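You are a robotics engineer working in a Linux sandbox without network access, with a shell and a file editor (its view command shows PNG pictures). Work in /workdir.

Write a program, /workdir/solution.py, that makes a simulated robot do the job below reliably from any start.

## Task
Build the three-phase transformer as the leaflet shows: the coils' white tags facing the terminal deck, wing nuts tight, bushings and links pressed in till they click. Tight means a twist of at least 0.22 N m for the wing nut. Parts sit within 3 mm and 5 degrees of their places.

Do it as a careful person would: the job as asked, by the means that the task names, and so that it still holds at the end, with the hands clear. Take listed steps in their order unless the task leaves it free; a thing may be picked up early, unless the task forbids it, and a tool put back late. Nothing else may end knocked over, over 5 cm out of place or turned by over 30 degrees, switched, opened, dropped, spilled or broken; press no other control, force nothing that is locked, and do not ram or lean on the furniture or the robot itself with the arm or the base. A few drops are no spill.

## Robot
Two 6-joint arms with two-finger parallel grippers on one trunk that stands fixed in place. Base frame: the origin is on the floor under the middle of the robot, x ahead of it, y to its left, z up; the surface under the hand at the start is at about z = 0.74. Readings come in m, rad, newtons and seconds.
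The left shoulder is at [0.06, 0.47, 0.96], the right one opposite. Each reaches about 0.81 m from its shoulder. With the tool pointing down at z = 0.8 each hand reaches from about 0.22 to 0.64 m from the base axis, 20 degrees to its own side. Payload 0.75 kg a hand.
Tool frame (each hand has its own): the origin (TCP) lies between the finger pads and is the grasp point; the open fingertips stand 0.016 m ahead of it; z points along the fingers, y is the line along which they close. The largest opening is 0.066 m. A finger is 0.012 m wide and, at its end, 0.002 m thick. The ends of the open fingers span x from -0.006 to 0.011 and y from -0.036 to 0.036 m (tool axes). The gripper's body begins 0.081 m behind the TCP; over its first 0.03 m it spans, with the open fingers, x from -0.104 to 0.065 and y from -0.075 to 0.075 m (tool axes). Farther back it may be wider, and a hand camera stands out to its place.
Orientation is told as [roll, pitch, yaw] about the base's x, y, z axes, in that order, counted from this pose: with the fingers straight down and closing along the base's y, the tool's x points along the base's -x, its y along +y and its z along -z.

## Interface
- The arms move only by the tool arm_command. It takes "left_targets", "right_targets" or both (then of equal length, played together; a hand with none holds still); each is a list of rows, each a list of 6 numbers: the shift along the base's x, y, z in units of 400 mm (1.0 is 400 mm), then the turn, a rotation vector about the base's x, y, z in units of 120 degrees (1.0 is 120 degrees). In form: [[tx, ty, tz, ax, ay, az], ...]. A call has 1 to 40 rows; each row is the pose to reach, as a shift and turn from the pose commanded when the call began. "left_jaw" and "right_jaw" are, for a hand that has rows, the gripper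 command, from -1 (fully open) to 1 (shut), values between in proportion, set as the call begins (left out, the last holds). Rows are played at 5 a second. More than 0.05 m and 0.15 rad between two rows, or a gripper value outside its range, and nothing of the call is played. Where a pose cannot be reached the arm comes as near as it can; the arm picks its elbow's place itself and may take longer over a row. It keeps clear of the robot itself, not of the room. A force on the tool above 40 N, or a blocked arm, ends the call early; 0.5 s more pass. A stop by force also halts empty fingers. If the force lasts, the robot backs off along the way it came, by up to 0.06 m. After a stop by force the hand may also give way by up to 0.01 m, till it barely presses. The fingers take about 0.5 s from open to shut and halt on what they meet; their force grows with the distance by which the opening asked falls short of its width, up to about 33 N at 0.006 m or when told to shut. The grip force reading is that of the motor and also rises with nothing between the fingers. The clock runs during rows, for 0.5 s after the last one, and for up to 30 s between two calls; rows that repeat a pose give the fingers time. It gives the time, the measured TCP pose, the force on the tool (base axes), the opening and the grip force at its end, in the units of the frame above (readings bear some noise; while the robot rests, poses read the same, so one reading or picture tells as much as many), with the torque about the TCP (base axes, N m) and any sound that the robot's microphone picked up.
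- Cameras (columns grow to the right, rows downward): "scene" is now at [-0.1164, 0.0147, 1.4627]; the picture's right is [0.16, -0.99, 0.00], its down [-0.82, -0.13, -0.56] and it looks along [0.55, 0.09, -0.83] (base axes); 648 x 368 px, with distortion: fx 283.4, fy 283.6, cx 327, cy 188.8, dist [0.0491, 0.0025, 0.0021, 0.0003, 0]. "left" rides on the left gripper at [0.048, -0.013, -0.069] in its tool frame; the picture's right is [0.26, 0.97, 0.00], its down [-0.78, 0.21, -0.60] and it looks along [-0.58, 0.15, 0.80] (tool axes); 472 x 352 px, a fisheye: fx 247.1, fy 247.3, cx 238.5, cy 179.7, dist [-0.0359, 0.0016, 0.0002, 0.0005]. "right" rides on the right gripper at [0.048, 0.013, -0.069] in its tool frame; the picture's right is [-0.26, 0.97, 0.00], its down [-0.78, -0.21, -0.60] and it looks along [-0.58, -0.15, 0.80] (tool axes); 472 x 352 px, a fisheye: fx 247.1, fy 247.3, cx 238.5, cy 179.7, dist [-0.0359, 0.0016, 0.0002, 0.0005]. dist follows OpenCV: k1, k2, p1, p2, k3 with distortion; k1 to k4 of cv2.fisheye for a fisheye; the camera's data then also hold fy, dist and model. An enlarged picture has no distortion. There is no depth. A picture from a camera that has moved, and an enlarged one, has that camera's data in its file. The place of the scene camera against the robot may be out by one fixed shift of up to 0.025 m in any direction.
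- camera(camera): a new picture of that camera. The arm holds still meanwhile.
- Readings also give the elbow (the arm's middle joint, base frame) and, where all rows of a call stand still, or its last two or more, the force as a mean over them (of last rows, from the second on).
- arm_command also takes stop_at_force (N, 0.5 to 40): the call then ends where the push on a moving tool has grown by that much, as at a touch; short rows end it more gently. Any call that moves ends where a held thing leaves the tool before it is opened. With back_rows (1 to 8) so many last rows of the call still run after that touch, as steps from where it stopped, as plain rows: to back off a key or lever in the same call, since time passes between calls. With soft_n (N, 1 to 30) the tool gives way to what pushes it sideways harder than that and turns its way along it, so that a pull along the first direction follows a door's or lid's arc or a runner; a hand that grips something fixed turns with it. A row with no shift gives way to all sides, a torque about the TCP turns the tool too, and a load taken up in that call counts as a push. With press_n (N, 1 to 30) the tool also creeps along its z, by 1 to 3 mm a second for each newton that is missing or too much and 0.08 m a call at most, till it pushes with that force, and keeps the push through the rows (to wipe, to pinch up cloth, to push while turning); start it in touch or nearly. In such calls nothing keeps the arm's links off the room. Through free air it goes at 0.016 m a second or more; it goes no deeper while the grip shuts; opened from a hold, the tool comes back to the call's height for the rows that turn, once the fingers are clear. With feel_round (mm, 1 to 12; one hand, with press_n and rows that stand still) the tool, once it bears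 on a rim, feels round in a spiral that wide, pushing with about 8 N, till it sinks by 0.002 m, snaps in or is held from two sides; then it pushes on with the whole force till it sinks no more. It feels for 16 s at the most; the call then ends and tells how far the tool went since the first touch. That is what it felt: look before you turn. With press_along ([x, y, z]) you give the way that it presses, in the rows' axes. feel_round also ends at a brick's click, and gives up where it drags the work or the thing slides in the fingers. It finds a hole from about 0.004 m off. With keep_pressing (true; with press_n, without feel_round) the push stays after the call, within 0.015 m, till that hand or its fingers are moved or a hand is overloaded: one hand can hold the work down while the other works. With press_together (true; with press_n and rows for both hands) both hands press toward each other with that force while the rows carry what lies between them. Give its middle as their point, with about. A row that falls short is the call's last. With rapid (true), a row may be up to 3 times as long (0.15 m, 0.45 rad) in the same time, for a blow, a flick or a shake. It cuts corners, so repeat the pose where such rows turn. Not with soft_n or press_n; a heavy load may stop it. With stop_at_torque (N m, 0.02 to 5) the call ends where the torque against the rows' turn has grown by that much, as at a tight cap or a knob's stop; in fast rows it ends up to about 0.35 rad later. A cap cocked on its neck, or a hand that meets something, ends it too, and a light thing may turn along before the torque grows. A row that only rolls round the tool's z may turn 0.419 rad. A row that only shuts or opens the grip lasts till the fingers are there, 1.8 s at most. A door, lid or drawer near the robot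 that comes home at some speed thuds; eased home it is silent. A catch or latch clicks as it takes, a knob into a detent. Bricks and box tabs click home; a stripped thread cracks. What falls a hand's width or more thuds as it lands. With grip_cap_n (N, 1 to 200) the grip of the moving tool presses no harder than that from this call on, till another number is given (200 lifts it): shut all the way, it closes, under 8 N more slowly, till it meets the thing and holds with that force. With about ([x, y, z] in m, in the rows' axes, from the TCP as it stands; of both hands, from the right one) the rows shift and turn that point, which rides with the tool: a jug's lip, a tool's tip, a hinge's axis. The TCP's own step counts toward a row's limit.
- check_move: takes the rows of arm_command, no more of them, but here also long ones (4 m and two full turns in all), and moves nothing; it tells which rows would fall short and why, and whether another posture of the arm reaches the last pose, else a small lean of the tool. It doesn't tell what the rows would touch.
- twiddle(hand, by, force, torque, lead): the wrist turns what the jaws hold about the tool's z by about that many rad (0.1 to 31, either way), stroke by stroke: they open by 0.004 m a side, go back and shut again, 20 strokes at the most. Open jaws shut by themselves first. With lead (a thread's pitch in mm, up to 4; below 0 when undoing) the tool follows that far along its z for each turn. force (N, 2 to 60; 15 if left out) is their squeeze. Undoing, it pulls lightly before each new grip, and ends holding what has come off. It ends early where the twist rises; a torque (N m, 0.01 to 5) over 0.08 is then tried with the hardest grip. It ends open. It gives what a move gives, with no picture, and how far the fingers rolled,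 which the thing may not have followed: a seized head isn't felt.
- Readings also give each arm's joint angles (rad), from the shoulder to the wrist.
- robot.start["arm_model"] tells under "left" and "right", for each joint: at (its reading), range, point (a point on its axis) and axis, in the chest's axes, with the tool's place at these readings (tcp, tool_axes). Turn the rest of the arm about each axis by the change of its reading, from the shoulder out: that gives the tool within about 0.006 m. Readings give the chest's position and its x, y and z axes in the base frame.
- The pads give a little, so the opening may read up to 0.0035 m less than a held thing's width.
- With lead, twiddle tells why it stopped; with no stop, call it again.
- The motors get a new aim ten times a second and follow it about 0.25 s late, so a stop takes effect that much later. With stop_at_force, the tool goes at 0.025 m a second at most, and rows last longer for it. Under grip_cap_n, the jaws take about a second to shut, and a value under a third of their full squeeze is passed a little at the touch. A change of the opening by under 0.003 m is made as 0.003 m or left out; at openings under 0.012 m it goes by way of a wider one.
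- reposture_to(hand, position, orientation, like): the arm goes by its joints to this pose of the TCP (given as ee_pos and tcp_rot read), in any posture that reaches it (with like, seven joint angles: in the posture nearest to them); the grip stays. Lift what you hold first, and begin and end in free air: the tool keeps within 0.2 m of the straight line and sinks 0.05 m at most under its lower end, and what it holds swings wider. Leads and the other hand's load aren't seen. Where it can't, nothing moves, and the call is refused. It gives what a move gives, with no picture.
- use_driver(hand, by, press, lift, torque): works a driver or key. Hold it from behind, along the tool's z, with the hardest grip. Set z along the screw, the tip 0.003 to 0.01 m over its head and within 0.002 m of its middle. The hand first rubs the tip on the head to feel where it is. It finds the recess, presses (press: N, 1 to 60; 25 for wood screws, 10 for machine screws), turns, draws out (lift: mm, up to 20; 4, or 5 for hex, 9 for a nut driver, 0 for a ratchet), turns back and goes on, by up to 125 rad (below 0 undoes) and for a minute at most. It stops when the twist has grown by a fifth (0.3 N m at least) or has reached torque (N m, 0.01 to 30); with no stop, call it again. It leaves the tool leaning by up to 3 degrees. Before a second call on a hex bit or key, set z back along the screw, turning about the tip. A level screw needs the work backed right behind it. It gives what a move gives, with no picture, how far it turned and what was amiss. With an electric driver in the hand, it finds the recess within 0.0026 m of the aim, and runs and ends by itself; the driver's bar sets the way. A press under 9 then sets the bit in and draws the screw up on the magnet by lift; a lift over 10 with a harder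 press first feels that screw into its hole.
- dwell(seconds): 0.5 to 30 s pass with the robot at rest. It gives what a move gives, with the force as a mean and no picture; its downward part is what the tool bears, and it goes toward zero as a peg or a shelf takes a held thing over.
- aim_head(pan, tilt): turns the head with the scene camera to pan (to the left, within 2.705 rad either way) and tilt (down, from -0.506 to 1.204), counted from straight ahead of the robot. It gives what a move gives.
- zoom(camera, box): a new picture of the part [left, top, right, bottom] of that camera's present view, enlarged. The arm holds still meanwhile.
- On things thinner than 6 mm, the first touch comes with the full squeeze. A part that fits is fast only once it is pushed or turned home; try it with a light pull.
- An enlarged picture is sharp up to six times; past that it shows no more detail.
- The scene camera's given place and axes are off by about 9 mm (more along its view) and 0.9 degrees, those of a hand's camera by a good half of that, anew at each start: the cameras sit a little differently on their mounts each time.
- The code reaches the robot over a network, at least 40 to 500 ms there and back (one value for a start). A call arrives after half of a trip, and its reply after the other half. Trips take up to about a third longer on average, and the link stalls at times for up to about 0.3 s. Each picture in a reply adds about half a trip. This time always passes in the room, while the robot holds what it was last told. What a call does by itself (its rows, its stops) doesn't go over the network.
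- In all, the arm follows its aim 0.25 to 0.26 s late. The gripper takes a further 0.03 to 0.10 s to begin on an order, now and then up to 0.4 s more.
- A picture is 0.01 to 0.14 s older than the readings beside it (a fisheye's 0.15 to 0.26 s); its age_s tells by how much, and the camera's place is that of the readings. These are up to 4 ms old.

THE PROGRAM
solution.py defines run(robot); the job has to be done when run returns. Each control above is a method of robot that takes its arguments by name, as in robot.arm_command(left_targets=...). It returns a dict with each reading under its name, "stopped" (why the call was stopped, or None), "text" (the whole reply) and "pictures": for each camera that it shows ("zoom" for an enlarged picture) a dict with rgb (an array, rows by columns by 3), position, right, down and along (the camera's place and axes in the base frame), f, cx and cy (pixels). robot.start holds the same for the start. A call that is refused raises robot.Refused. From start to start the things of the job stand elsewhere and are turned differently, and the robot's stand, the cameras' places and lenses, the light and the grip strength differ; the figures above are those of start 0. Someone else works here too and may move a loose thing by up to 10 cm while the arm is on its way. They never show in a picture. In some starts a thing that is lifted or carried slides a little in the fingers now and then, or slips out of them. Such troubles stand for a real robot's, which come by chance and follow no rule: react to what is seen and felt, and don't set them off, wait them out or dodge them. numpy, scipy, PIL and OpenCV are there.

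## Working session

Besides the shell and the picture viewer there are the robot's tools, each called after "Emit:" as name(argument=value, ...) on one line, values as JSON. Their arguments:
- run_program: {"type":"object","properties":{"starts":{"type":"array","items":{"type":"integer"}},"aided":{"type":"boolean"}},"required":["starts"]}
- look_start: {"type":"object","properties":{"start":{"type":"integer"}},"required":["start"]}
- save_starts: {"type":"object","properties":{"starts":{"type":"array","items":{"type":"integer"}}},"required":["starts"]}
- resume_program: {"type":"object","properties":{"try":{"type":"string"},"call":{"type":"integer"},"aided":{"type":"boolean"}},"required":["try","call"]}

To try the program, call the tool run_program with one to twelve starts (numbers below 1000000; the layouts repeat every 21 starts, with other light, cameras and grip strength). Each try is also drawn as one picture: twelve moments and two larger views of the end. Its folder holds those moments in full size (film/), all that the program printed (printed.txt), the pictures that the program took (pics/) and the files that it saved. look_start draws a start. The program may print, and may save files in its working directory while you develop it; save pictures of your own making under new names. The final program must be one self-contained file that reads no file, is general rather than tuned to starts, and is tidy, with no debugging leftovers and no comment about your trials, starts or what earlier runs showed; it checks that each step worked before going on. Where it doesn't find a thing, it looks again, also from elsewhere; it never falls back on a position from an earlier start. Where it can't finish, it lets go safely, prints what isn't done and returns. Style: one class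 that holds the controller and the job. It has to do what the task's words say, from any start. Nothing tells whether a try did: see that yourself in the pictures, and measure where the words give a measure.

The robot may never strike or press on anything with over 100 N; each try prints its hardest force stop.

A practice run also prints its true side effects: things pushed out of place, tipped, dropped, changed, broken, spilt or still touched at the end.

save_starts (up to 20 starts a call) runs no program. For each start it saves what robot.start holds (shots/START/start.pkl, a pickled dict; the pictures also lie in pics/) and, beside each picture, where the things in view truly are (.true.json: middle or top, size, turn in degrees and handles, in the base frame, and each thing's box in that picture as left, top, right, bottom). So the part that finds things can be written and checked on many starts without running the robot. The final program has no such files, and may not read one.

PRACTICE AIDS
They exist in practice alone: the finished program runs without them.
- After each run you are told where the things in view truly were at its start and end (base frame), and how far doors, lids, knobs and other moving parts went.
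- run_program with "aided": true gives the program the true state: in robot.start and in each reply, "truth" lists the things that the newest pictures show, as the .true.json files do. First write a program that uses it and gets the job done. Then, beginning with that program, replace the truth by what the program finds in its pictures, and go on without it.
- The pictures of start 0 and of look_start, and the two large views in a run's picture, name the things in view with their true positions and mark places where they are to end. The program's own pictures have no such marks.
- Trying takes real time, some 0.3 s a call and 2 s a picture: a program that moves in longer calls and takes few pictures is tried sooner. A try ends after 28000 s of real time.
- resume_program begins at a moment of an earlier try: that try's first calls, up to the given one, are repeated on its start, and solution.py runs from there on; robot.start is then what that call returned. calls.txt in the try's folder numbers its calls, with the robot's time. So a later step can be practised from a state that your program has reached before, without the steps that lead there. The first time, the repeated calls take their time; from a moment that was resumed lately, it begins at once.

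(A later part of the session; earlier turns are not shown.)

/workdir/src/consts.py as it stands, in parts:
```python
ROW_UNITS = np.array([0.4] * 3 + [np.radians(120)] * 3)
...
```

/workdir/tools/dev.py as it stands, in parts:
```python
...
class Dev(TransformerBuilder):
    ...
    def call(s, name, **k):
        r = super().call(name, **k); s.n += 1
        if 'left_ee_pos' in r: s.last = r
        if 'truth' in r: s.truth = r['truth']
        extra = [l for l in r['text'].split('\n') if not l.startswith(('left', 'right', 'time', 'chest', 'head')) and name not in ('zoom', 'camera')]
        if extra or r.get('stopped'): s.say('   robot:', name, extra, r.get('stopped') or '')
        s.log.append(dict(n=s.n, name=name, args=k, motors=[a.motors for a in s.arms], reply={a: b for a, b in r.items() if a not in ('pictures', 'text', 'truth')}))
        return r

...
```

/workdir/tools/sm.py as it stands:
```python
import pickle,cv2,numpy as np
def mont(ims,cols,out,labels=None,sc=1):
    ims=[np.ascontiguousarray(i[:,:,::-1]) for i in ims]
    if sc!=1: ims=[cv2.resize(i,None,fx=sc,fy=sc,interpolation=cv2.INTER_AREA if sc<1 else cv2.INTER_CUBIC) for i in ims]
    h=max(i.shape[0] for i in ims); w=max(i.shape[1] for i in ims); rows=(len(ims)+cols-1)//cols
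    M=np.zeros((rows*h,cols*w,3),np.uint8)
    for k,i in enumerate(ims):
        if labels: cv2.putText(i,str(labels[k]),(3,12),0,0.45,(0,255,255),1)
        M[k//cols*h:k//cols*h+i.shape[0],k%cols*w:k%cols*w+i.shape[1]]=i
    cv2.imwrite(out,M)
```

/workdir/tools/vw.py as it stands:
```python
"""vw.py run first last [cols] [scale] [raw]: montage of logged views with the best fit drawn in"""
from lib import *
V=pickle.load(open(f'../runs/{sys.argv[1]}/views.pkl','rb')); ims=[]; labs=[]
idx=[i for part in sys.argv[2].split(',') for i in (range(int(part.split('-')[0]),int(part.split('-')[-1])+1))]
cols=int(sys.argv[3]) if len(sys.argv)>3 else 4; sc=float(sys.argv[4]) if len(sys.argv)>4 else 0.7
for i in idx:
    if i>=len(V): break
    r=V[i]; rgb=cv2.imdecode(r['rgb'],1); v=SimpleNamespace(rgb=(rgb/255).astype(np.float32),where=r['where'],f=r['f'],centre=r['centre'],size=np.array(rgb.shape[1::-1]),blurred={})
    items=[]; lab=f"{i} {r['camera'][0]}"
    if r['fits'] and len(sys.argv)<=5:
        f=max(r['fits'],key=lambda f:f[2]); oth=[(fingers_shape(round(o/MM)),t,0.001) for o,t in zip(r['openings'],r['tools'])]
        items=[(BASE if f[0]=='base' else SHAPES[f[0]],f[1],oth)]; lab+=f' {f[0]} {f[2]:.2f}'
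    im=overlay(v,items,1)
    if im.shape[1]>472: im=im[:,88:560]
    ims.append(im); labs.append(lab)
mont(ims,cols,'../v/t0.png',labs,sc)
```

```bash
cd /workdir && for k in 5 0; do echo == $k; grep -v "^\[.*travel" runs/012_start$k/say.txt | cut -c1-190 | tail -n +3 | head -120; done
```

```text
== 5
[59 v25 121s] parts 18
[59 v25 121s] checkpoint surveyed
[59 v25 121s] MOVE yoke right relay 5.8 [ 0.28 -0.47  0.75] h-133t15F h-60t15F [ 0.32 -0.28  0.74] plan 0s
[62 v26 150s]    part yoke 0.91/190 [ 2.  -2.   0.6] [ 0.1  0.2 -0. ]
[63 v26 152s]      glide True err [0.5 2.6 0.7] [0. 1. 2.] F [-0.  0.  1.] w 40.0
[64 v27 152s]    part yoke 0.90/190 [-0.5  0.1 -0.1] [ 0.1  0.4 -0. ]
[65 v27 154s]      glide True err [0.7 2.  0.1] [-0. -2. 11.] F [1. 1. 2.] w 40.0
[67 v27 158s]      glide True err [-3.1 -1.  -2.1] [-4. 10.  1.] F [  1.   1. -10.] w 23.6
[68 v28 158s]    load True [0.81, 0.81] [-0.7  0.1 -0.5] [-0.1 -0.  -0.1]
[70 v28 163s]      glide True err [-0.2 -0.1 -1.1] [ 1.  1. -6.] F [-1. -2. -5.] w 23.6
[71 v28 165s]      glide True err [0.5 0.5 1.1] [ 2. -2. -5.] F [-4. -2.  4.] w 23.6
[73 v28 168s]      glide True err [1.3 2.  1.2] [ 4. -7.  7.] F [ 0. -0. -3.] w 39.6
[73 v28 168s] set down True
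[73 v28 168s] MOVE yoke right direct 3.2 [ 0.32 -0.28  0.75] h-60t55 h91t55 [ 0.57 -0.03  0.85] plan 0s
[76 v29 178s]    part yoke 0.62/198 [ 0.5  0.5 -0.3] [ 0.  -0.2  0.2]
[77 v29 180s]      glide True err [-0.7  1.9  1.2] [ 6. -2.  5.] F [-0.  0.  2.] w 39.6
[78 v30 180s]    part yoke 0.47/198 [-0.9 -0.6  0.4] [-0.6  0.2 -1.2]
[79 v30 182s]      glide True err [ 1.   1.3 -0.9] [ 3. -0. -0.] F [2. 2. 2.] w 39.6
[81 v30 186s]      glide True err [-2.2 -1.7 -3.5] [-2. 12. -2.] F [ 0.  2. -9.] w 23.6
[82 v31 186s]    load True [0.66, 0.68] [-1.4 -1.6 -0.9] [ 0.1 -0.7  0.3]
[85 v31 198s]      glide True err [ -0.1  -1.3 -16.3] [-10.  25.  -8.] F [ 17.   9. -10.] w 23.6
[86 v32 198s]    load True [0.69, 0.77] [5.4 3.5 3.8] [-2.7  3.8  0.4]
[87 v33 198s]    seat 0.66/104 [-0.6 -0.8 -1.1] [-0.5  0.1  0.2]
[88 v33 201s]      glide True err [ -2.5  -0.6 -37.8] [-21.  32.   8.] F [29. 16. -8.] w 23.8
[89 v33 204s]      glide True err [ -3.2  -1.3 -36.6] [-31.  35.   0.] F [ 29.  20. -20.] w 23.8
[90 v33 205s]    robot: arm_command ['stops so far: 1, the hardest at 40 N', 'stopped in row 2 (right hand): the force on the tool passed its limit at 40 N (the readings are from after the s
[90 v33 205s]      glide False err [ -3.1  -0.8 -36.9] [-31.  29.   0.] F [ 2.  2. -3.] w 23.8
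[91 v33 208s]    robot: arm_command ['stops so far: 1, the hardest at 40 N'] 
[91 v33 208s]      glide True err [ -3.1  -1.3 -26.5] [-28.  23.   6.] F [ 12.  10. -14.] w 23.8
[92 v33 210s]    robot: arm_command ['stops so far: 1, the hardest at 40 N'] 
[92 v33 210s]      glide True err [-3.1 -1.  -4.6] [-20.  11.   9.] F [ 1.  1. -6.] w 23.8
[93 v33 211s]    robot: arm_command ['stops so far: 1, the hardest at 40 N'] 
[94 v33 213s]    robot: arm_command ['stops so far: 1, the hardest at 40 N'] 
[94 v33 213s]      glide True err [-1.3  0.5 -4.1] [-4. 12.  2.] F [ 6.  3. -2.] w 35.8
[94 v33 213s] slipped on True
[95 v34 213s] checkpoint yoke
[95 v34 213s] MOVE bushing right direct 2.7 [ 0.32 -0.12  0.75] h130t57 h16t35F [ 0.5  -0.03  0.76] plan 1s
[96 v34 216s]    robot: arm_command ['stops so far: 1, the hardest at 40 N'] 
[97 v34 220s]    robot: arm_command ['stops so far: 1, the hardest at 40 N'] 
[98 v35 220s]    part bushing 0.66/224 [-0.3 -3.2  0.2] [ 0.2  0.1 -0.1]
[99 v35 222s]    robot: arm_command ['stops so far: 1, the hardest at 40 N'] 
[99 v35 222s]      glide True err [1.4 0.6 1.1] [ 1. -3. -6.] F [1. 1. 0.] w 39.8
[100 v36 222s]    part bushing 0.66/215 [-0.  -0.4  0.1] [-0.1 -0.  -0.1]
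[101 v36 225s]    robot: arm_command ['stops so far: 1, the hardest at 40 N'] 
[101 v36 225s]      glide True err [ 1.3 -1.5 -0.1] [ 1.  0. -3.] F [-1. -2.  5.] w 39.6
[102 v36 226s]    robot: arm_command ['stops so far: 1, the hardest at 40 N'] 
[103 v36 228s]    robot: arm_command ['stops so far: 1, the hardest at 40 N'] 
[103 v36 228s]      glide True err [ 0.8  0.2 -1.8] [-3.  3.  0.] F [ 3.  2. -4.] w 24.6
[104 v37 228s]    load True [0.6, 0.61] [-1.5  0.1  1.2] [-0.1  0.2 -0.1]
[104 v37 228s] checkpoint holding bushing
[105 v37 235s]    robot: arm_command ['stops so far: 1, the hardest at 40 N'] 
[106 v37 237s]    robot: arm_command ['stops so far: 1, the hardest at 40 N'] 
[106 v37 237s]      glide True err [-1.5  0.7  0.8] [ 6.  3. -5.] F [-3. -4.  0.] w 24.6
[107 v38 237s]    load True [0.58, 0.58] [-0.  -0.   0.1] [ 0. -0.  0.]
[108 v39 237s]    seat 0.67/274 [-1.1 -1.3 -1. ] [-0.1 -0.1  0.1]
[109 v39 239s]    robot: arm_command ['stops so far: 1, the hardest at 40 N'] 
[109 v39 239s]      glide True err [-0.6  0.2 -2.6] [-0.  5. -1.] F [0. 1. 1.] w 24.6
[110 v39 240s]    robot: arm_command ['stops so far: 1, the hardest at 40 N'] 
[110 v39 240s]      glide True err [-0.6  0.6  0.2] [-2.  1. -1.] F [-1. -0.  1.] w 24.6
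[110 v39 240s] threaded True
[112 v40 243s]    robot: arm_command ['stops so far: 1, the hardest at 40 N'] 
[112 v40 243s]      push (2, 4) moved [-0.7 -0.  -1.4] [-2. -1.  1.] F [2. 3. 4.]
[112 v40 243s] height 7.0
[113 v40 244s]    robot: arm_command ['stops so far: 1, the hardest at 40 N'] 
[113 v40 244s]      push (6, 8) moved [-1.9 -0.6 -4.7] [-10.   4.  -6.] F [2. 2. 8.]
[113 v40 244s] height 2.3
[114 v40 246s]    robot: arm_command ['stops so far: 1, the hardest at 40 N'] 
[114 v40 246s]      push (10, 12) moved [-0.   0.3 -0.1] [-1. -5. -1.] F [ 5.  5. 12.]
[114 v40 246s] height 2.2
[115 v40 247s]    robot: arm_command ['stops so far: 1, the hardest at 40 N'] 
[115 v40 247s]      push (14, 16) moved [-0.1 -0.1 -0.1] [-2. -3. -5.] F [ 8.  9. 14.]
[115 v40 247s] height 2.1
[116 v40 249s]    robot: arm_command ['stops so far: 1, the hardest at 40 N'] 
[116 v40 249s]      push (18, 20) moved [-0.2  0.1 -0.2] [-3. -3. -5.] F [ 9. 11. 18.]
[116 v40 249s] height 1.9
[117 v40 251s]    robot: arm_command ['stops so far: 1, the hardest at 40 N'] 
[117 v40 251s]      push (23, 25) moved [-0.3  0.1 -0. ] [-1. -4. -3.] F [12. 13. 18.]
[117 v40 251s] height 1.9
[118 v40 252s]    robot: arm_command ['stops so far: 1, the hardest at 40 N'] 
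[118 v40 252s]      push (28, 30) moved [-0.1  0.1 -0.2] [-3. -5. -1.] F [15. 14. 25.]
[118 v40 252s] height 1.6
[120 v42 252s]    load True [0.5, 0.5] [ 0.7 -0.1  0.2] [0.8 6.1 0.5]
[121 v43 252s]    seat 0.65/230 [-1.4 -1.6 -1.5] [-0.   0.   0.1]
[122 v43 255s]    robot: arm_command ['stops so far: 1, the hardest at 40 N'] 
[122 v43 255s]      push (15.0, 0) moved [-0.7  1.6 -0.1] [  0. -12.   7.] F [4. 5. 4.]
[123 v43 257s]    robot: arm_command ['stops so far: 1, the hardest at 40 N'] 
[124 v43 259s]    robot: arm_command ['stops so far: 1, the hardest at 40 N'] 
[124 v43 259s]      glide True err [ 1.1 -1.9  1.4] [-0. -1. -8.] F [ 4.  5. -2.] w 41.6
[125 v44 259s]    part bushing 0.31/192 [ 1.6 -1.   0.4] [ 2.5 -1.7  0.3]
[125 v44 259s] off seat [   2.31   -3.23    1.34 -123.32  -95.63 2080.57]
[126 v45 259s] checkpoint bushing
[126 v45 259s] no plan link
[126 v45 259s] real 252
== 0
[58 v25 114s] parts 18
[58 v25 114s] checkpoint surveyed
[58 v25 114s] MOVE yoke right direct 2.8 [ 0.52 -0.48  0.75] h82t45 h90t45 [ 0.57 -0.08  0.85] plan 0s
[61 v26 142s]    part yoke 0.76/198 [-0.7 -0.1 -1.5] [-0.  -0.8 -0.4]
[62 v26 144s]      glide True err [ 0.2 -1.   0. ] [ 7. -4.  2.] F [ 1. -1.  2.] w 40.0
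[63 v27 144s]    part yoke 0.65/198 [-0.5 -0.7  0.4] [-0.2  1.3 -0.2]
[64 v27 146s]      glide True err [0.5 0.2 0.7] [-1. -5. -1.] F [ 1. -1.  2.] w 40.0
[66 v27 149s]      glide True err [-2.8  0.  -8.4] [-7. 21.  1.] F [  5.  -1. -10.] w 23.7
[67 v28 149s]    load True [0.55, 0.55] [-1.6 -0.   1. ] [-0.1 -0.9 -1. ]
[69 v28 157s]      glide True err [-2.3 -0.7 -4.5] [-2.  7.  5.] F [-1. -0. -4.] w 23.7
[70 v29 157s]    load True [0.5, 0.5] [-0.   0.1 -0.1] [-0.1 -0.1 -0.1]
[71 v30 157s]    seat 0.71/199 [-1.3 -0.3 -1.3] [-0.2 -0.1 -0.3]
[72 v30 159s]      glide True err [ 1.4 -0.8 -0.1] [2. 3. 2.] F [-4. -3. -5.] w 23.7
[73 v30 160s]      glide True err [ 1.5 -1.  -1.5] [ 1. -1. -3.] F [ 7.  4. -6.] w 23.7
[74 v30 161s]      glide True err [ 0.6 -1.5 -1.4] [-0.  7. -8.] F [ 9.  4. -7.] w 23.7
[75 v30 162s]      glide True err [0.8 1.  7.1] [  8. -15.   3.] F [ 2.  1. -1.] w 23.7
[76 v30 164s]      push (2, 4, 6) moved [-0.5  0.2 -1.8] [ -2. -11.  11.] F [6. 5. 2.]
[77 v30 165s]      glide True err [ 0.3 -1.5 -2.4] [-7.  4.  0.] F [ 1.  0. -8.] w 23.7
[78 v31 165s]    load True [0.54, 0.54] [ 0.9 -0.2 -0.8] [0.1 1.4 0.8]
[79 v32 165s]    seat 0.69/169 [-0.  -0.5 -0.3] [-0.3  0.1 -0.2]
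[80 v32 167s]      glide True err [ 1.9 -0.3  3.6] [  2. -11.  -4.] F [-5. -2. -5.] w 23.7
[81 v32 168s]      glide True err [-1.  -0.4 -0.5] [2. 3. 0.] F [ 0. -0. -5.] w 23.7
[82 v32 169s]      glide True err [-1.3 -1.  -1.7] [-3. 12. -3.] F [-6. -2. -5.] w 23.7
[83 v32 171s]      glide True err [0.9 1.3 2.6] [ 4. -9.  5.] F [-0.  1. -4.] w 23.7
[84 v32 173s]      push (2, 4, 6) moved [-1.2 -0.9 -8.7] [-6.  6.  1.] F [-0.  0. -4.]
[85 v32 174s]      glide True err [0.5 0.8 3.6] [  4. -13.   6.] F [-1. -1. -4.] w 23.7
[87 v32 178s]      glide True err [ 4.4  2.4 11.8] [ 20. -22.  -4.] F [ 6.  3. -2.] w 39.8
[87 v32 178s] slipped on True
[88 v33 178s] checkpoint yoke
[88 v33 178s] MOVE bushing right direct 2.7 [ 0.53 -0.32  0.75] h81t55 h-0t35F [ 0.5  -0.08  0.76] plan 1s
[91 v34 185s]    part bushing 0.66/223 [-2.7 -1.   1.5] [ 0.6 -0.1  0.3]
[92 v34 187s]      glide True err [-1.6  0.4  1.2] [ 4. -1.  1.] F [-2. -1.  2.] w 42.7
[93 v35 187s]    part bushing 0.62/213 [-0.5 -0.1  0.1] [-0.   0.   0.1]
[94 v35 189s]      glide True err [-0.4 -0.8 -0.1] [ 1.  7. -4.] F [-1. -1.  2.] w 42.7
[96 v35 192s]      glide True err [ 2.3 -0.7 -1.4] [-7. -2.  2.] F [ 3. -0. -4.] w 24.6
[97 v36 192s]    load True [0.53, 0.53] [-0.2  0.1  1.5] [0.7 0.3 0.5]
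[97 v36 192s] checkpoint holding bushing
[99 v36 201s]      glide True err [-0.6 -1.4 -2. ] [-5.  8.  3.] F [-0.  0.  1.] w 24.6
[100 v37 201s]    load True [0.51, 0.51] [-0.1  0.   0.1] [ 0.  -0.1 -0. ]
[101 v38 201s]    seat 0.67/320 [-1.4 -1.  -2.1] [ 0.2 -0.5  0.2]
[102 v38 203s]      glide True err [ 1.2 -1.2  0.4] [-1. -1. -3.] F [1. 0. 0.] w 24.6
[103 v38 204s]      glide True err [ 0.9 -1.3 -0.2] [-1. -1. -2.] F [0. 0. 0.] w 24.6
[104 v38 205s]      glide True err [ 0.7 -0.6  0.1] [-1.  3.  2.] F [ 0.  0. -3.] w 24.6
[105 v38 207s]      glide True err [ 0.9 -0.1  1.3] [ 4. -8. -4.] F [1. 1. 2.] w 24.6
[105 v38 207s] threaded True
[107 v39 208s]      push (2, 4) moved [-0.3  0.2 -1.8] [ 5. -3. -5.] F [2. 3. 3.]
[107 v39 208s] height 7.7
[108 v39 210s]      push (6, 8) moved [-0.4 -0.1 -4.2] [ 2. -4. -4.] F [6. 4. 5.]
[108 v39 210s] height 3.6
[109 v39 212s]    robot: arm_command ['heard: snap'] 
[109 v39 212s]      push (10, 12) moved [ 0.8  0.5 -2.9] [-1. -6.  5.] F [ 6.  6. 11.]
[109 v39 212s] height 0.7
[110 v39 213s]      push (14, 16) moved [ 0.1  0.1 -0.3] [-1. -8. -2.] F [ 1.  2. 21.]
[110 v39 213s] height 0.4
[111 v39 214s]      push (18, 20) moved [-0.2  0.1 -0.3] [ -1. -10.   3.] F [ 1.  2. 26.]
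[111 v39 214s] height 0.1
[112 v39 216s]      push (23, 25) moved [-0.2 -0.  -0.3] [-1. -7. -2.] F [ 2.  1. 27.]
[112 v39 216s] height -0.2
[113 v39 218s]      push (28, 30) moved [ 0.1  0.  -0.3] [-2. -6.  3.] F [ 2.  1. 33.]
[113 v39 218s] height -0.6
[115 v41 218s]    load True [0.53, 0.53] [ 0.3 -0.  -0.4] [-0.2 -3.1 -0.2]
[116 v42 218s]    seat 0.65/291 [-1.4 -1.  -2.6] [ 0.2 -0.2  0.2]
[117 v42 220s]      push (15.0, 0) moved [1.3 1.  0.9] [ -5. -11.   0.] F [-1.  0.  6.]
[119 v42 224s]      glide True err [ 1.5 -1.6 -0. ] [ 3. -1. -8.] F [ 2.  3. -2.] w 41.6
[120 v43 224s]    part bushing 0.58/229 [-1.6 -0.5  0.8] [-0.2  1.  -0. ]
[120 v43 224s] off seat [   0.28   -0.29   -0.96  -14.6   -18.25 1573.45]
[121 v44 224s] checkpoint bushing
[121 v44 224s] MOVE link right direct 2.8 [ 0.59 -0.42  0.75] h73t44 h-0t45F [ 0.47 -0.05  0.77] plan 0s
[124 v45 234s]    part link 0.75/74 [-2.5  2.8 -1.3] [ 2.  -0.8  0.4]
[125 v45 236s]      glide True err [-0.6  0.  -0.3] [-3. -3. -1.] F [-3.  0.  1.] w 51.7
[126 v46 236s]    part link 0.71/74 [0.1 0.7 0.5] [-2.3  0.4 -0.2]
[127 v46 238s]      glide True err [-1.  -1.1  0.5] [ 5.  9. -2.] F [-5. -0.  5.] w 51.2
[129 v46 241s]      glide True err [ 0.6  1.4 -2.4] [-6. -1.  3.] F [ 5. -1. -3.] w 34.9
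[130 v47 241s]    load True [0.52, 0.52] [-0.1 -0.2 -0.3] [-0.5  0.5  0.3]
[130 v47 241s] checkpoint holding link
[133 v47 254s]      glide True err [ 1.   0.4 -0.7] [-2.  6. -2.] F [-3. -3.  1.] w 34.9
[134 v48 254s]    load True [0.62, 0.62] [ 0.7  0.3 -1.2] [ 0.   0.4 -0. ]
[135 v49 254s]    seat 0.73/326 [-1.6 -1.  -1.9] [ 0.  -0.4  0.2]
[136 v49 256s]      glide True err [ 0.6 -1.6  0.6] [ 1. -1. -4.] F [1. 0. 0.] w 34.9
[137 v49 257s]      glide True err [ 0.2 -2.  -1.3] [-6. -1. -5.] F [-2. -3.  1.] w 34.9
[138 v49 258s]      glide True err [0.3 0.6 0.9] [ 3. -1.  2.] F [ 2.  3. -3.] w 34.9
[139 v49 259s]      glide True err [1.  0.9 1.2] [ 6. -5.  1.] F [-2. -4.  3.] w 34.9
[139 v49 259s] threaded True
[141 v50 261s]      push (2, 4) moved [ 0.8 -0.7 -3.1] [ 2.  2. -6.] F [ 1. -2.  2.]
[141 v50 261s] height 1.4
[142 v50 263s]      push (6, 8) moved [ 0.2  0.5 -2.1] [-5. -3.  8.] F [-2. -2.  9.]
[142 v50 263s] height -0.7
[143 v50 264s]    robot: arm_command ['heard: snap'] 
[143 v50 264s]      push (10, 12) moved [-0.4  0.2 -1.1] [-5. -2.  5.] F [-7. -7. 18.]
[143 v50 264s] height -1.8
[144 v50 266s]      push (14, 16) moved [ 0.  -0.1 -0.1] [-1. -1. -0.] F [ -7. -10.  23.]
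[144 v50 266s] height -1.9
[145 v50 267s]      push (18, 20) moved [ 0.   0.2 -0.1] [ 0. -4.  2.] F [-6. -7. 27.]
[145 v50 267s] height -2.1
[146 v50 269s]      push (23, 25) moved [ 0.3 -0.1 -0.4] [ 3. -3.  1.] F [-9. -8. 36.]
[146 v50 269s] height -2.4
[147 v50 270s]    robot: arm_command ['stops so far: 1, the hardest at 42 N', 'stopped in row 3 (right hand): the force on the tool passed its limit at 42 N (the readings are from after the 
[147 v50 270s]      push (28, 30) moved [-0.  -0.1 -0.3] [ 2. -6.  3.] F [-2. -3.  2.]
[147 v50 270s] height -2.7
[149 v52 270s]    load True [0.57, 0.57] [ 0.7  0.2 -1.2] [-1.2  0.3 -0.1]
[150 v53 270s]    seat 0.71/251 [-1.9 -1.1 -2.4] [-0.  -0.5  0.3]
[151 v53 273s]    robot: arm_command ['stops so far: 1, the hardest at 42 N'] 
[151 v53 273s]      push (15.0, 0) moved [1.3 0.9 0.4] [ 1. -5.  1.] F [ 4.  6. -0.]
[152 v53 274s]    robot: arm_command ['stops so far: 1, the hardest at 42 N'] 
[153 v53 276s]    robot: arm_command ['stops so far: 1, the hardest at 42 N'] 
[153 v53 276s]      glide True err [-0.4 -0.5 -4.1] [-6.  7. -1.] F [ 3.  3. -3.] w 48.9
[154 v54 276s]    part link 0.60/69 [-0.6 -0.6  0. ] [-1.4 -0.5 -1. ]
[154 v54 276s] off seat [  0.11  -0.29  -2.85 -10.09 -40.71   5.5 ]
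[155 v55 276s] checkpoint link
[155 v55 276s] real 272
```

```bash
cd /workdir && sed -i "s/if not l.startswith(('left', 'right', 'time', 'chest', 'head'))/if not l.startswith(('left', 'right', 'time', 'chest', 'head', 'stops so far'))/" tools/dev.py && grep -v "robot: arm_command \['stops so far[^,]*,[^,]*\] $" runs/012_start1/say.txt | cut -c1-230 | tail -n +3 | head -100; cd tools && python vw.py 012_start5 29-34,40-45 4 0.6
```

```text
[59 v25 118s] parts 18
[59 v25 118s] checkpoint surveyed
[59 v25 118s] MOVE yoke right direct 2.5 [ 0.57 -0.5   0.75] h51t15F h89t15F [ 0.57 -0.19  0.85] plan 0s
[62 v26 148s]    part yoke 0.82/176 [1.7 0.  0.1] [ 0.2 -0.1  0.1]
[63 v26 150s]      glide True err [ 0.5 -0.2  0.8] [-4.  0. -5.] F [-4.  0.  1.] w 40.0
[64 v27 150s]    part yoke 0.82/176 [-0.   0.   0.1] [0. 0. 0.]
[65 v27 152s]      glide True err [ 0.4 -0.3  0.8] [-1. -1.  3.] F [-4.  0.  2.] w 40.0
[67 v27 156s]      glide True err [-3.   2.2 -8.7] [ 2. 14.  5.] F [  2.  -1. -10.] w 23.7
[68 v28 156s]    load True [0.78, 0.78] [-1.6  0.  -0.4] [-0.1  0.1  0.1]
[70 v28 162s]      glide True err [-0.8 -2.2 -3. ] [-1.  5. -3.] F [ 1.  0. -4.] w 23.7
[71 v29 162s]    load True [0.82, 0.82] [-0.1  0.  -0.1] [-0.2  0.1 -0.1]
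[72 v30 162s]    seat 0.45/151 [0.5 0.7 0.2] [ 0.3 -0.1  0.1]
[73 v30 165s]      glide True err [-0.7 -1.2 -3.2] [-3.  9.  1.] F [-9. -4. -7.] w 23.7
[74 v30 166s]      glide True err [ 1.4 -1.3 -0.1] [-3.  1. -8.] F [ 1.  0. -8.] w 23.7
[75 v30 167s]      glide True err [ 0.9 -0.5 -0.1] [ 0. -0.  4.] F [10.  5. -6.] w 23.7
[76 v30 169s]      glide True err [-0.7 -0.5  1.9] [-1.  3.  7.] F [ 8.  4. -6.] w 23.7
[77 v30 171s]      glide True err [-1.5 -0.4  3.2] [-1.  1.  6.] F [ 2. -0. -4.] w 23.7
[79 v30 174s]      glide True err [1.1 2.8 8.8] [ 7. -7. -1.] F [ 0. -1. -3.] w 39.8
[79 v30 174s] slipped on True
[80 v31 174s] checkpoint yoke
[80 v31 174s] MOVE bushing right direct 2.7 [ 0.35 -0.46  0.75] h79t57 h-46t35F [ 0.51 -0.19  0.76] plan 0s
[83 v32 185s]    part bushing 0.56/222 [ 0.2 -2.9  0. ] [-0.   0.  -0.5]
[84 v32 187s]      glide True err [-0.1  1.1  1. ] [ 4.  1. -3.] F [ 1. -1.  0.] w 42.8
[85 v33 187s]    part bushing 0.54/210 [-0.3 -0.1 -0. ] [-0.4  0.2  0. ]
[86 v33 189s]      glide True err [ 0.6 -2.2  1.2] [ 6. -7. -9.] F [-2. -4.  6.] w 42.3
[88 v33 193s]      glide True err [-1.2  1.8 -0.6] [-7. 10.  8.] F [ 2. -2. -4.] w 24.8
[89 v34 193s]    load True [0.2, 0.4] [-2.3  0.3 -0.3] [-0.6  0.4 -0.4]
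[89 v34 193s] checkpoint holding bushing
[91 v34 203s]      glide True err [ 0.1 -1.  -1.9] [-0.  6.  1.] F [ 1.  1. -1.] w 24.8
[92 v35 203s]    load True [0.49, 0.49] [-0.6 -0.1  0.6] [-0. -1. -0.]
[93 v36 203s]    seat 0.73/364 [ 0.2 -0.1  0.2] [-0.  -0.2  0.1]
[94 v36 205s]      glide True err [ 0.9 -0.2  0.4] [ 0. -1. -1.] F [-0. -1.  1.] w 24.8
[95 v36 206s]      glide True err [-0.5  0.1  0.3] [ 2. -3. -5.] F [ 4.  3. -2.] w 24.8
[96 v36 208s]      glide True err [-1.9  0.7  0.3] [-6.  2.  5.] F [-2. -0.  1.] w 24.8
[96 v36 208s] threaded True
[98 v37 210s]      push (2, 4) moved [-0.2  0.1 -2.2] [ 2. -1.  2.] F [2. 2. 2.]
[98 v37 210s] height 6.3
[99 v37 212s]      push (6, 8) moved [-0.1 -0.2 -5. ] [-0.  1.  4.] F [4. 3. 6.]
[99 v37 212s] height 1.4
[100 v37 213s]      push (10, 12) moved [ 0.7  0.6 -0.6] [-2. -4.  9.] F [ 1.  2. 16.]
[100 v37 213s] height 0.8
[101 v37 215s]    robot: arm_command ['heard: snap'] 
[101 v37 215s]      push (14, 16) moved [-0.1 -0.5 -1.1] [-3. -1. 13.] F [-0.  1. 22.]
[101 v37 215s] height -0.3
[102 v37 217s]      push (18, 20) moved [ 0.4  0.  -0.4] [-6. -2. 11.] F [-3. -0. 29.]
[102 v37 217s] height -0.7
[103 v37 218s]      push (23, 25) moved [-0.1 -0.  -1. ] [-7. -1. 19.] F [-2.  1. 34.]
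[103 v37 218s] height -1.7
[104 v37 220s]      push (28, 30) moved [-0.  -0.3 -3.9] [-2.  4. 25.] F [-2.  1. 35.]
[104 v37 220s] height -5.6
[106 v39 220s]    load True [0.53, 0.53] [ 2.7 -0.1 -4.3] [ 0.7 -1.6  0.5]
[107 v40 220s]    seat 0.74/368 [ 0.4 -0.  -0.7] [ 0.  -0.3  0.2]
[108 v40 223s]      push (15.0, 0) moved [-1.8  0.7 -0. ] [-2. -3.  4.] F [-3. -1.  7.]
[110 v40 226s]      glide True err [1.  0.8 0.7] [ 2. -0.  8.] F [ 2.  2. -2.] w 41.5
[111 v41 226s]    part bushing 0.57/222 [ 1.4 -1.   1.7] [-0.1 -0.   0. ]
[111 v41 226s] off seat [  -1.18   -0.76    0.43    2.97   -0.14 1134.42]
[112 v42 226s] checkpoint bushing
[112 v42 226s] MOVE link right direct 3.7 [ 0.41 -0.62  0.75] h-32t15F h-1t75 [ 0.47 -0.15  0.77] plan 0s
[115 v43 236s]    part link 0.79/110 [ 2.4 -1.2 -1.2] [ 0.2 -0.3  0.1]
[116 v43 239s]      glide True err [-2.8  0.8 -1.4] [-4.  9.  1.] F [-3.  1.  2.] w 51.4
[117 v44 239s]    part link 0.72/115 [-0.3  0.1 -0.2] [-0.6 -0.5 -0.2]
[118 v44 241s]      glide True err [1.3 2.2 0.3] [4. 2. 4.] F [-2.  2.  2.] w 51.4
[120 v44 244s]      glide True err [ 1.6  1.2 -0.7] [  2. -11.   6.] F [-0.  0. -4.] w 34.8
[121 v45 244s]    load True [0.71, 0.71] [-3.  -0.2 -0.2] [ 2.3 -0.   0.4]
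[121 v45 244s] checkpoint holding link
[124 v45 259s]      glide True err [ 0.3 -2.   0.3] [-6. -1. -2.] F [-2. -4.  2.] w 34.8
[125 v46 259s]    load True [0.6, 0.6] [ 0.1 -0.1  0.1] [-0.9  3.1  0.4]
[126 v47 259s]    seat 0.65/279 [-0.8  0.4 -0.7] [ 0.2  0.2 -0. ]
[127 v47 262s]      glide True err [-0.5 -1.2 -0.7] [ 2.  6. -3.] F [-2. -2.  3.] w 34.8
[128 v47 263s]      glide True err [ 0.2 -0.   0.2] [-7. -3.  1.] F [-1. -2.  2.] w 34.8
[129 v47 265s]      glide True err [0.6 0.5 3.8] [  1. -12.  -2.] F [-4. -6.  8.] w 34.8
[130 v47 266s]      push (2, 4, 6) moved [ 0.4 -0.6 -4.2] [-3. 15. -1.] F [-3. -5. 10.]
[130 v47 266s] threaded True
[132 v48 268s]      push (2, 4) moved [-0.  -0.1 -0.1] [ 1.  0. -1.] F [-7. -5. 11.]
[132 v48 268s] height 2.9
[133 v48 270s]    robot: arm_command ['heard: snap'] 
[133 v48 270s]      push (6, 8) moved [ 1.1 -0.  -1.5] [11. 11. -2.] F [-6. -6. 18.]
[133 v48 270s] height 1.3
[134 v48 272s]      push (10, 12) moved [ 0.4  0.2 -0.1] [ 1. 13. -1.] F [-14. -12.  27.]
[134 v48 272s] height 1.2
[135 v48 273s]      push (14, 16) moved [ 0.4  0.1 -0.2] [ 1. 20. -4.] F [-12. -12.  35.]
[135 v48 273s] height 1.0
[136 v48 274s]    robot: arm_command ['stops so far: 1, the hardest at 43 N', 'stopped in row 2 (right hand): the force on the tool passed its limit at 43 N (the readings are from after the stop); the commanded pose is now the mea
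[136 v48 274s]      push (18, 20) moved [-0.2 -0.4 -0.4] [ 2.  6. -2.] F [-2. -2.  0.]
[136 v48 274s] height 0.6
[137 v48 276s]    robot: arm_command ['stops so far: 2, the hardest at 46 N', 'stopped in row 5 (right hand): the force on the tool passed its limit at 46 N (the readings are from after the stop); the commanded pose is now the mea
[137 v48 276s]      push (23, 25) moved [ 1.8 -0.3 -4.8] [ 2. 53. 10.] F [-4. -3.  2.]
[137 v48 276s] height -4.2
[138 v48 277s]    robot: arm_command ['stops so far: 3, the hardest at 50 N', 'stopped in row 3 (right hand): the force on the tool passed its limit at 50 N (the readings are from after the stop); the commanded pose is now the mea
[138 v48 277s]      push (28, 30) moved [0.4 0.2 0.3] [-5. 28.  2.] F [-6. -4.  3.]
[138 v48 277s] height -3.9
[140 v50 277s]    load False [0.34, 0.28] [-0.  0. -0.] [0. 0. 0.]
[141 v51 277s]    seat 0.54/137 [-0.8  0.1 -0.9] [0.2 0.4 0.1]
[142 v51 280s]    robot: arm_command ['heard: pop', 'stops so far: 3, the hardest at 50 N'] 
[142 v51 280s]      push (15.0, 0) moved [ 0.1 -0.2  1.5] [ 0.  5. -1.] F [-6. -6.  4.]
[143 v51 282s]    robot: arm_command ['heard: snap', 'stops so far: 3, the hardest at 50 N'] 
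[144 v51 284s]      glide True err [ 1.   0.6 -1.4] [ 3. -0.  4.] F [ 1.  3. -3.] w 44.9
[145 v52 284s]    part link 0.86/45 [-2.3  0.4  4.7] [ 0.  -0.4 -0.4]
[145 v52 284s] off seat [  1.9    0.12  -6.78  12.54 142.24  -1.8 ]
[146 v53 284s] checkpoint link
```

View /workdir/v/t0.png

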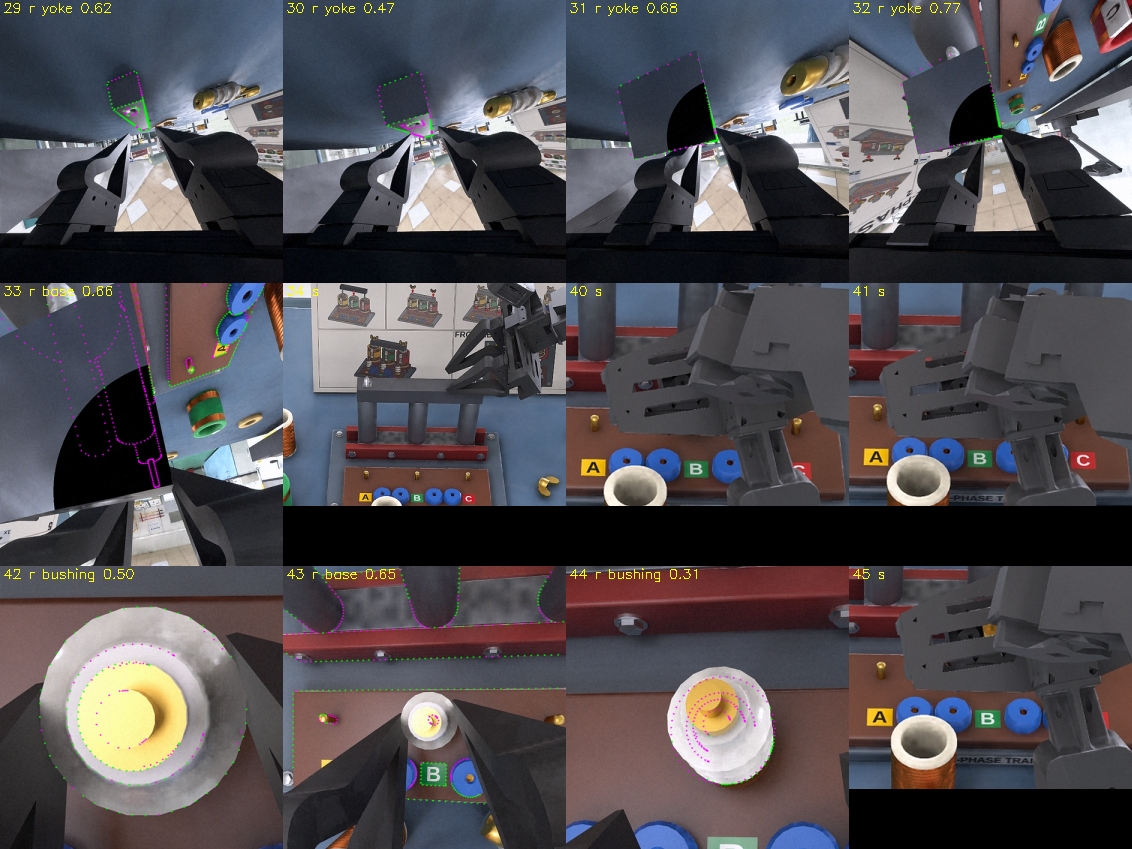

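```bash
cd /workdir/tools && cat > lg.py <<'F'
"""lg.py run first last hand: joint readings, forces per call"""
from lib import *
L=pickle.load(open(f'../runs/{sys.argv[1]}/log.pkl','rb')); h=sys.argv[4] if len(sys.argv)>4 else 'right'
for e in L[int(sys.argv[2])-1:int(sys.argv[3])]:
    r=e['reply']
    if h+'_ee_pos' not in r: print(e['n'],e['name']); continue
    rows=e['args'].get(h+'_targets'); 
    print(e['n'],e['name'][:4],f"{r['time']:.0f}",np.array(r[h+'_ee_pos'])*1000,'q',np.delete(r[h+'_joint angles'],2),'F',np.round(r[h+'_ft_force']),'T',r[h+'_torque'],'rows',rows and len(rows),rows and (np.array(rows[-1])*ROW_UNITS*1000).round(0))
F
python lg.py 012_start5 79 94 | cut -c1-230
```

```text
79 arm_ 182 [ 312.  -285.3  758.3] q [ 1.054  0.726  1.943 -0.742  1.25   2.8  ] F [2. 2. 2.] T [-0.09, 0.0, -0.09] rows 4 [  7. -17. -12.  -7.   0. -28.]
80 arm_ 184 [ 311.7 -285.7  758.1] q [ 1.054  0.726  1.943 -0.742  1.25   2.798] F [1. 2. 2.] T [0.05, 0.06, -0.06] rows 2 [0. 0. 0. 0. 0. 0.]
81 arm_ 186 [ 309.3 -287.1  788.9] q [ 1.054  0.63   1.974 -0.719  1.295  2.738] F [ 0.  2. -9.] T [0.09, 0.03, 0.07] rows 6 [ 1.  2. 42. 17. -1.  2.]
82 zoom
83 arm_ 195 [567.7 -42.  969.4] q [ 0.485  0.873  0.777  0.922  1.101 -1.201] F [-8. -4. -6.] T [-0.13, 0.04, 0.08] rows 40 [ 258.  244.  192.   44. -120. 2647.]
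84 arm_ 197 [579.5 -42.1 919.5] q [ 0.468  0.995  0.717  0.974  1.1   -1.319] F [ 0. -0. -4.] T [-0.14, -0.01, 0.01] rows 6 [ 11.  -2. -56.   1.  -3.  36.]
85 arm_ 198 [577.3 -43.6 903. ] q [ 0.468  0.997  0.771  1.     1.07  -1.34 ] F [ 17.   9. -10.] T [0.1, -0.04, 0.05] rows 2 [ -4.   0.  18.  22. -19.  -7.]
86 zoom
87 zoom
88 arm_ 201 [578.3 -45.3 882.2] q [ 0.463  0.991  0.874  1.1    0.99  -1.475] F [29. 16. -8.] T [-0.19, -0.17, 0.41] rows 5 [  3.  -4.   1.  51. -34. -33.]
89 arm_ 204 [577.5 -45.8 883.4] q [ 0.464  0.981  0.887  1.087  0.983 -1.461] F [ 29.  20. -20.] T [0.18, -0.08, 0.29] rows 9 [-1. -1.  0. -6. 20. -5.]
90 arm_ 205 [577.6 -45.5 883.1] q [ 0.466  0.981  0.89   1.089  0.977 -1.468] F [ 2.  2. -3.] T [0.02, 0.05, 0.07] rows 9 [ -0.   2.  37.  35. -34.   2.]
91 arm_ 208 [577.6 -45.9 883.5] q [ 0.464  0.979  0.892  1.093  0.979 -1.48 ] F [ 12.  10. -14.] T [0.13, 0.0, 0.18] rows 11 [  3.   0.  41.  42. -51.   2.]
92 arm_ 210 [577.9 -45.8 882.8] q [ 0.464  0.977  0.902  1.108  0.97  -1.506] F [ 1.  1. -6.] T [-0.1, 0.02, 0.05] rows 3 [  1.  -1. -27.  -6.   7.  -7.]
93 arm_ 211 [579.8 -44.7 884.2] q [ 0.464  0.977  0.908  1.133  0.958 -1.525] F [ 6.  4. -3.] T [-0.02, 0.07, 0.09] rows 2 [0. 0. 0. 0. 0. 0.]
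94 arm_ 213 [574.7 -82.4 903.9] q [ 0.407  0.871  1.037  1.117  1.014 -1.555] F [ 6.  3. -2.] T [0.01, -0.02, -0.13] rows 7 [ -7. -39.  17. -26.   9.  14.]
```

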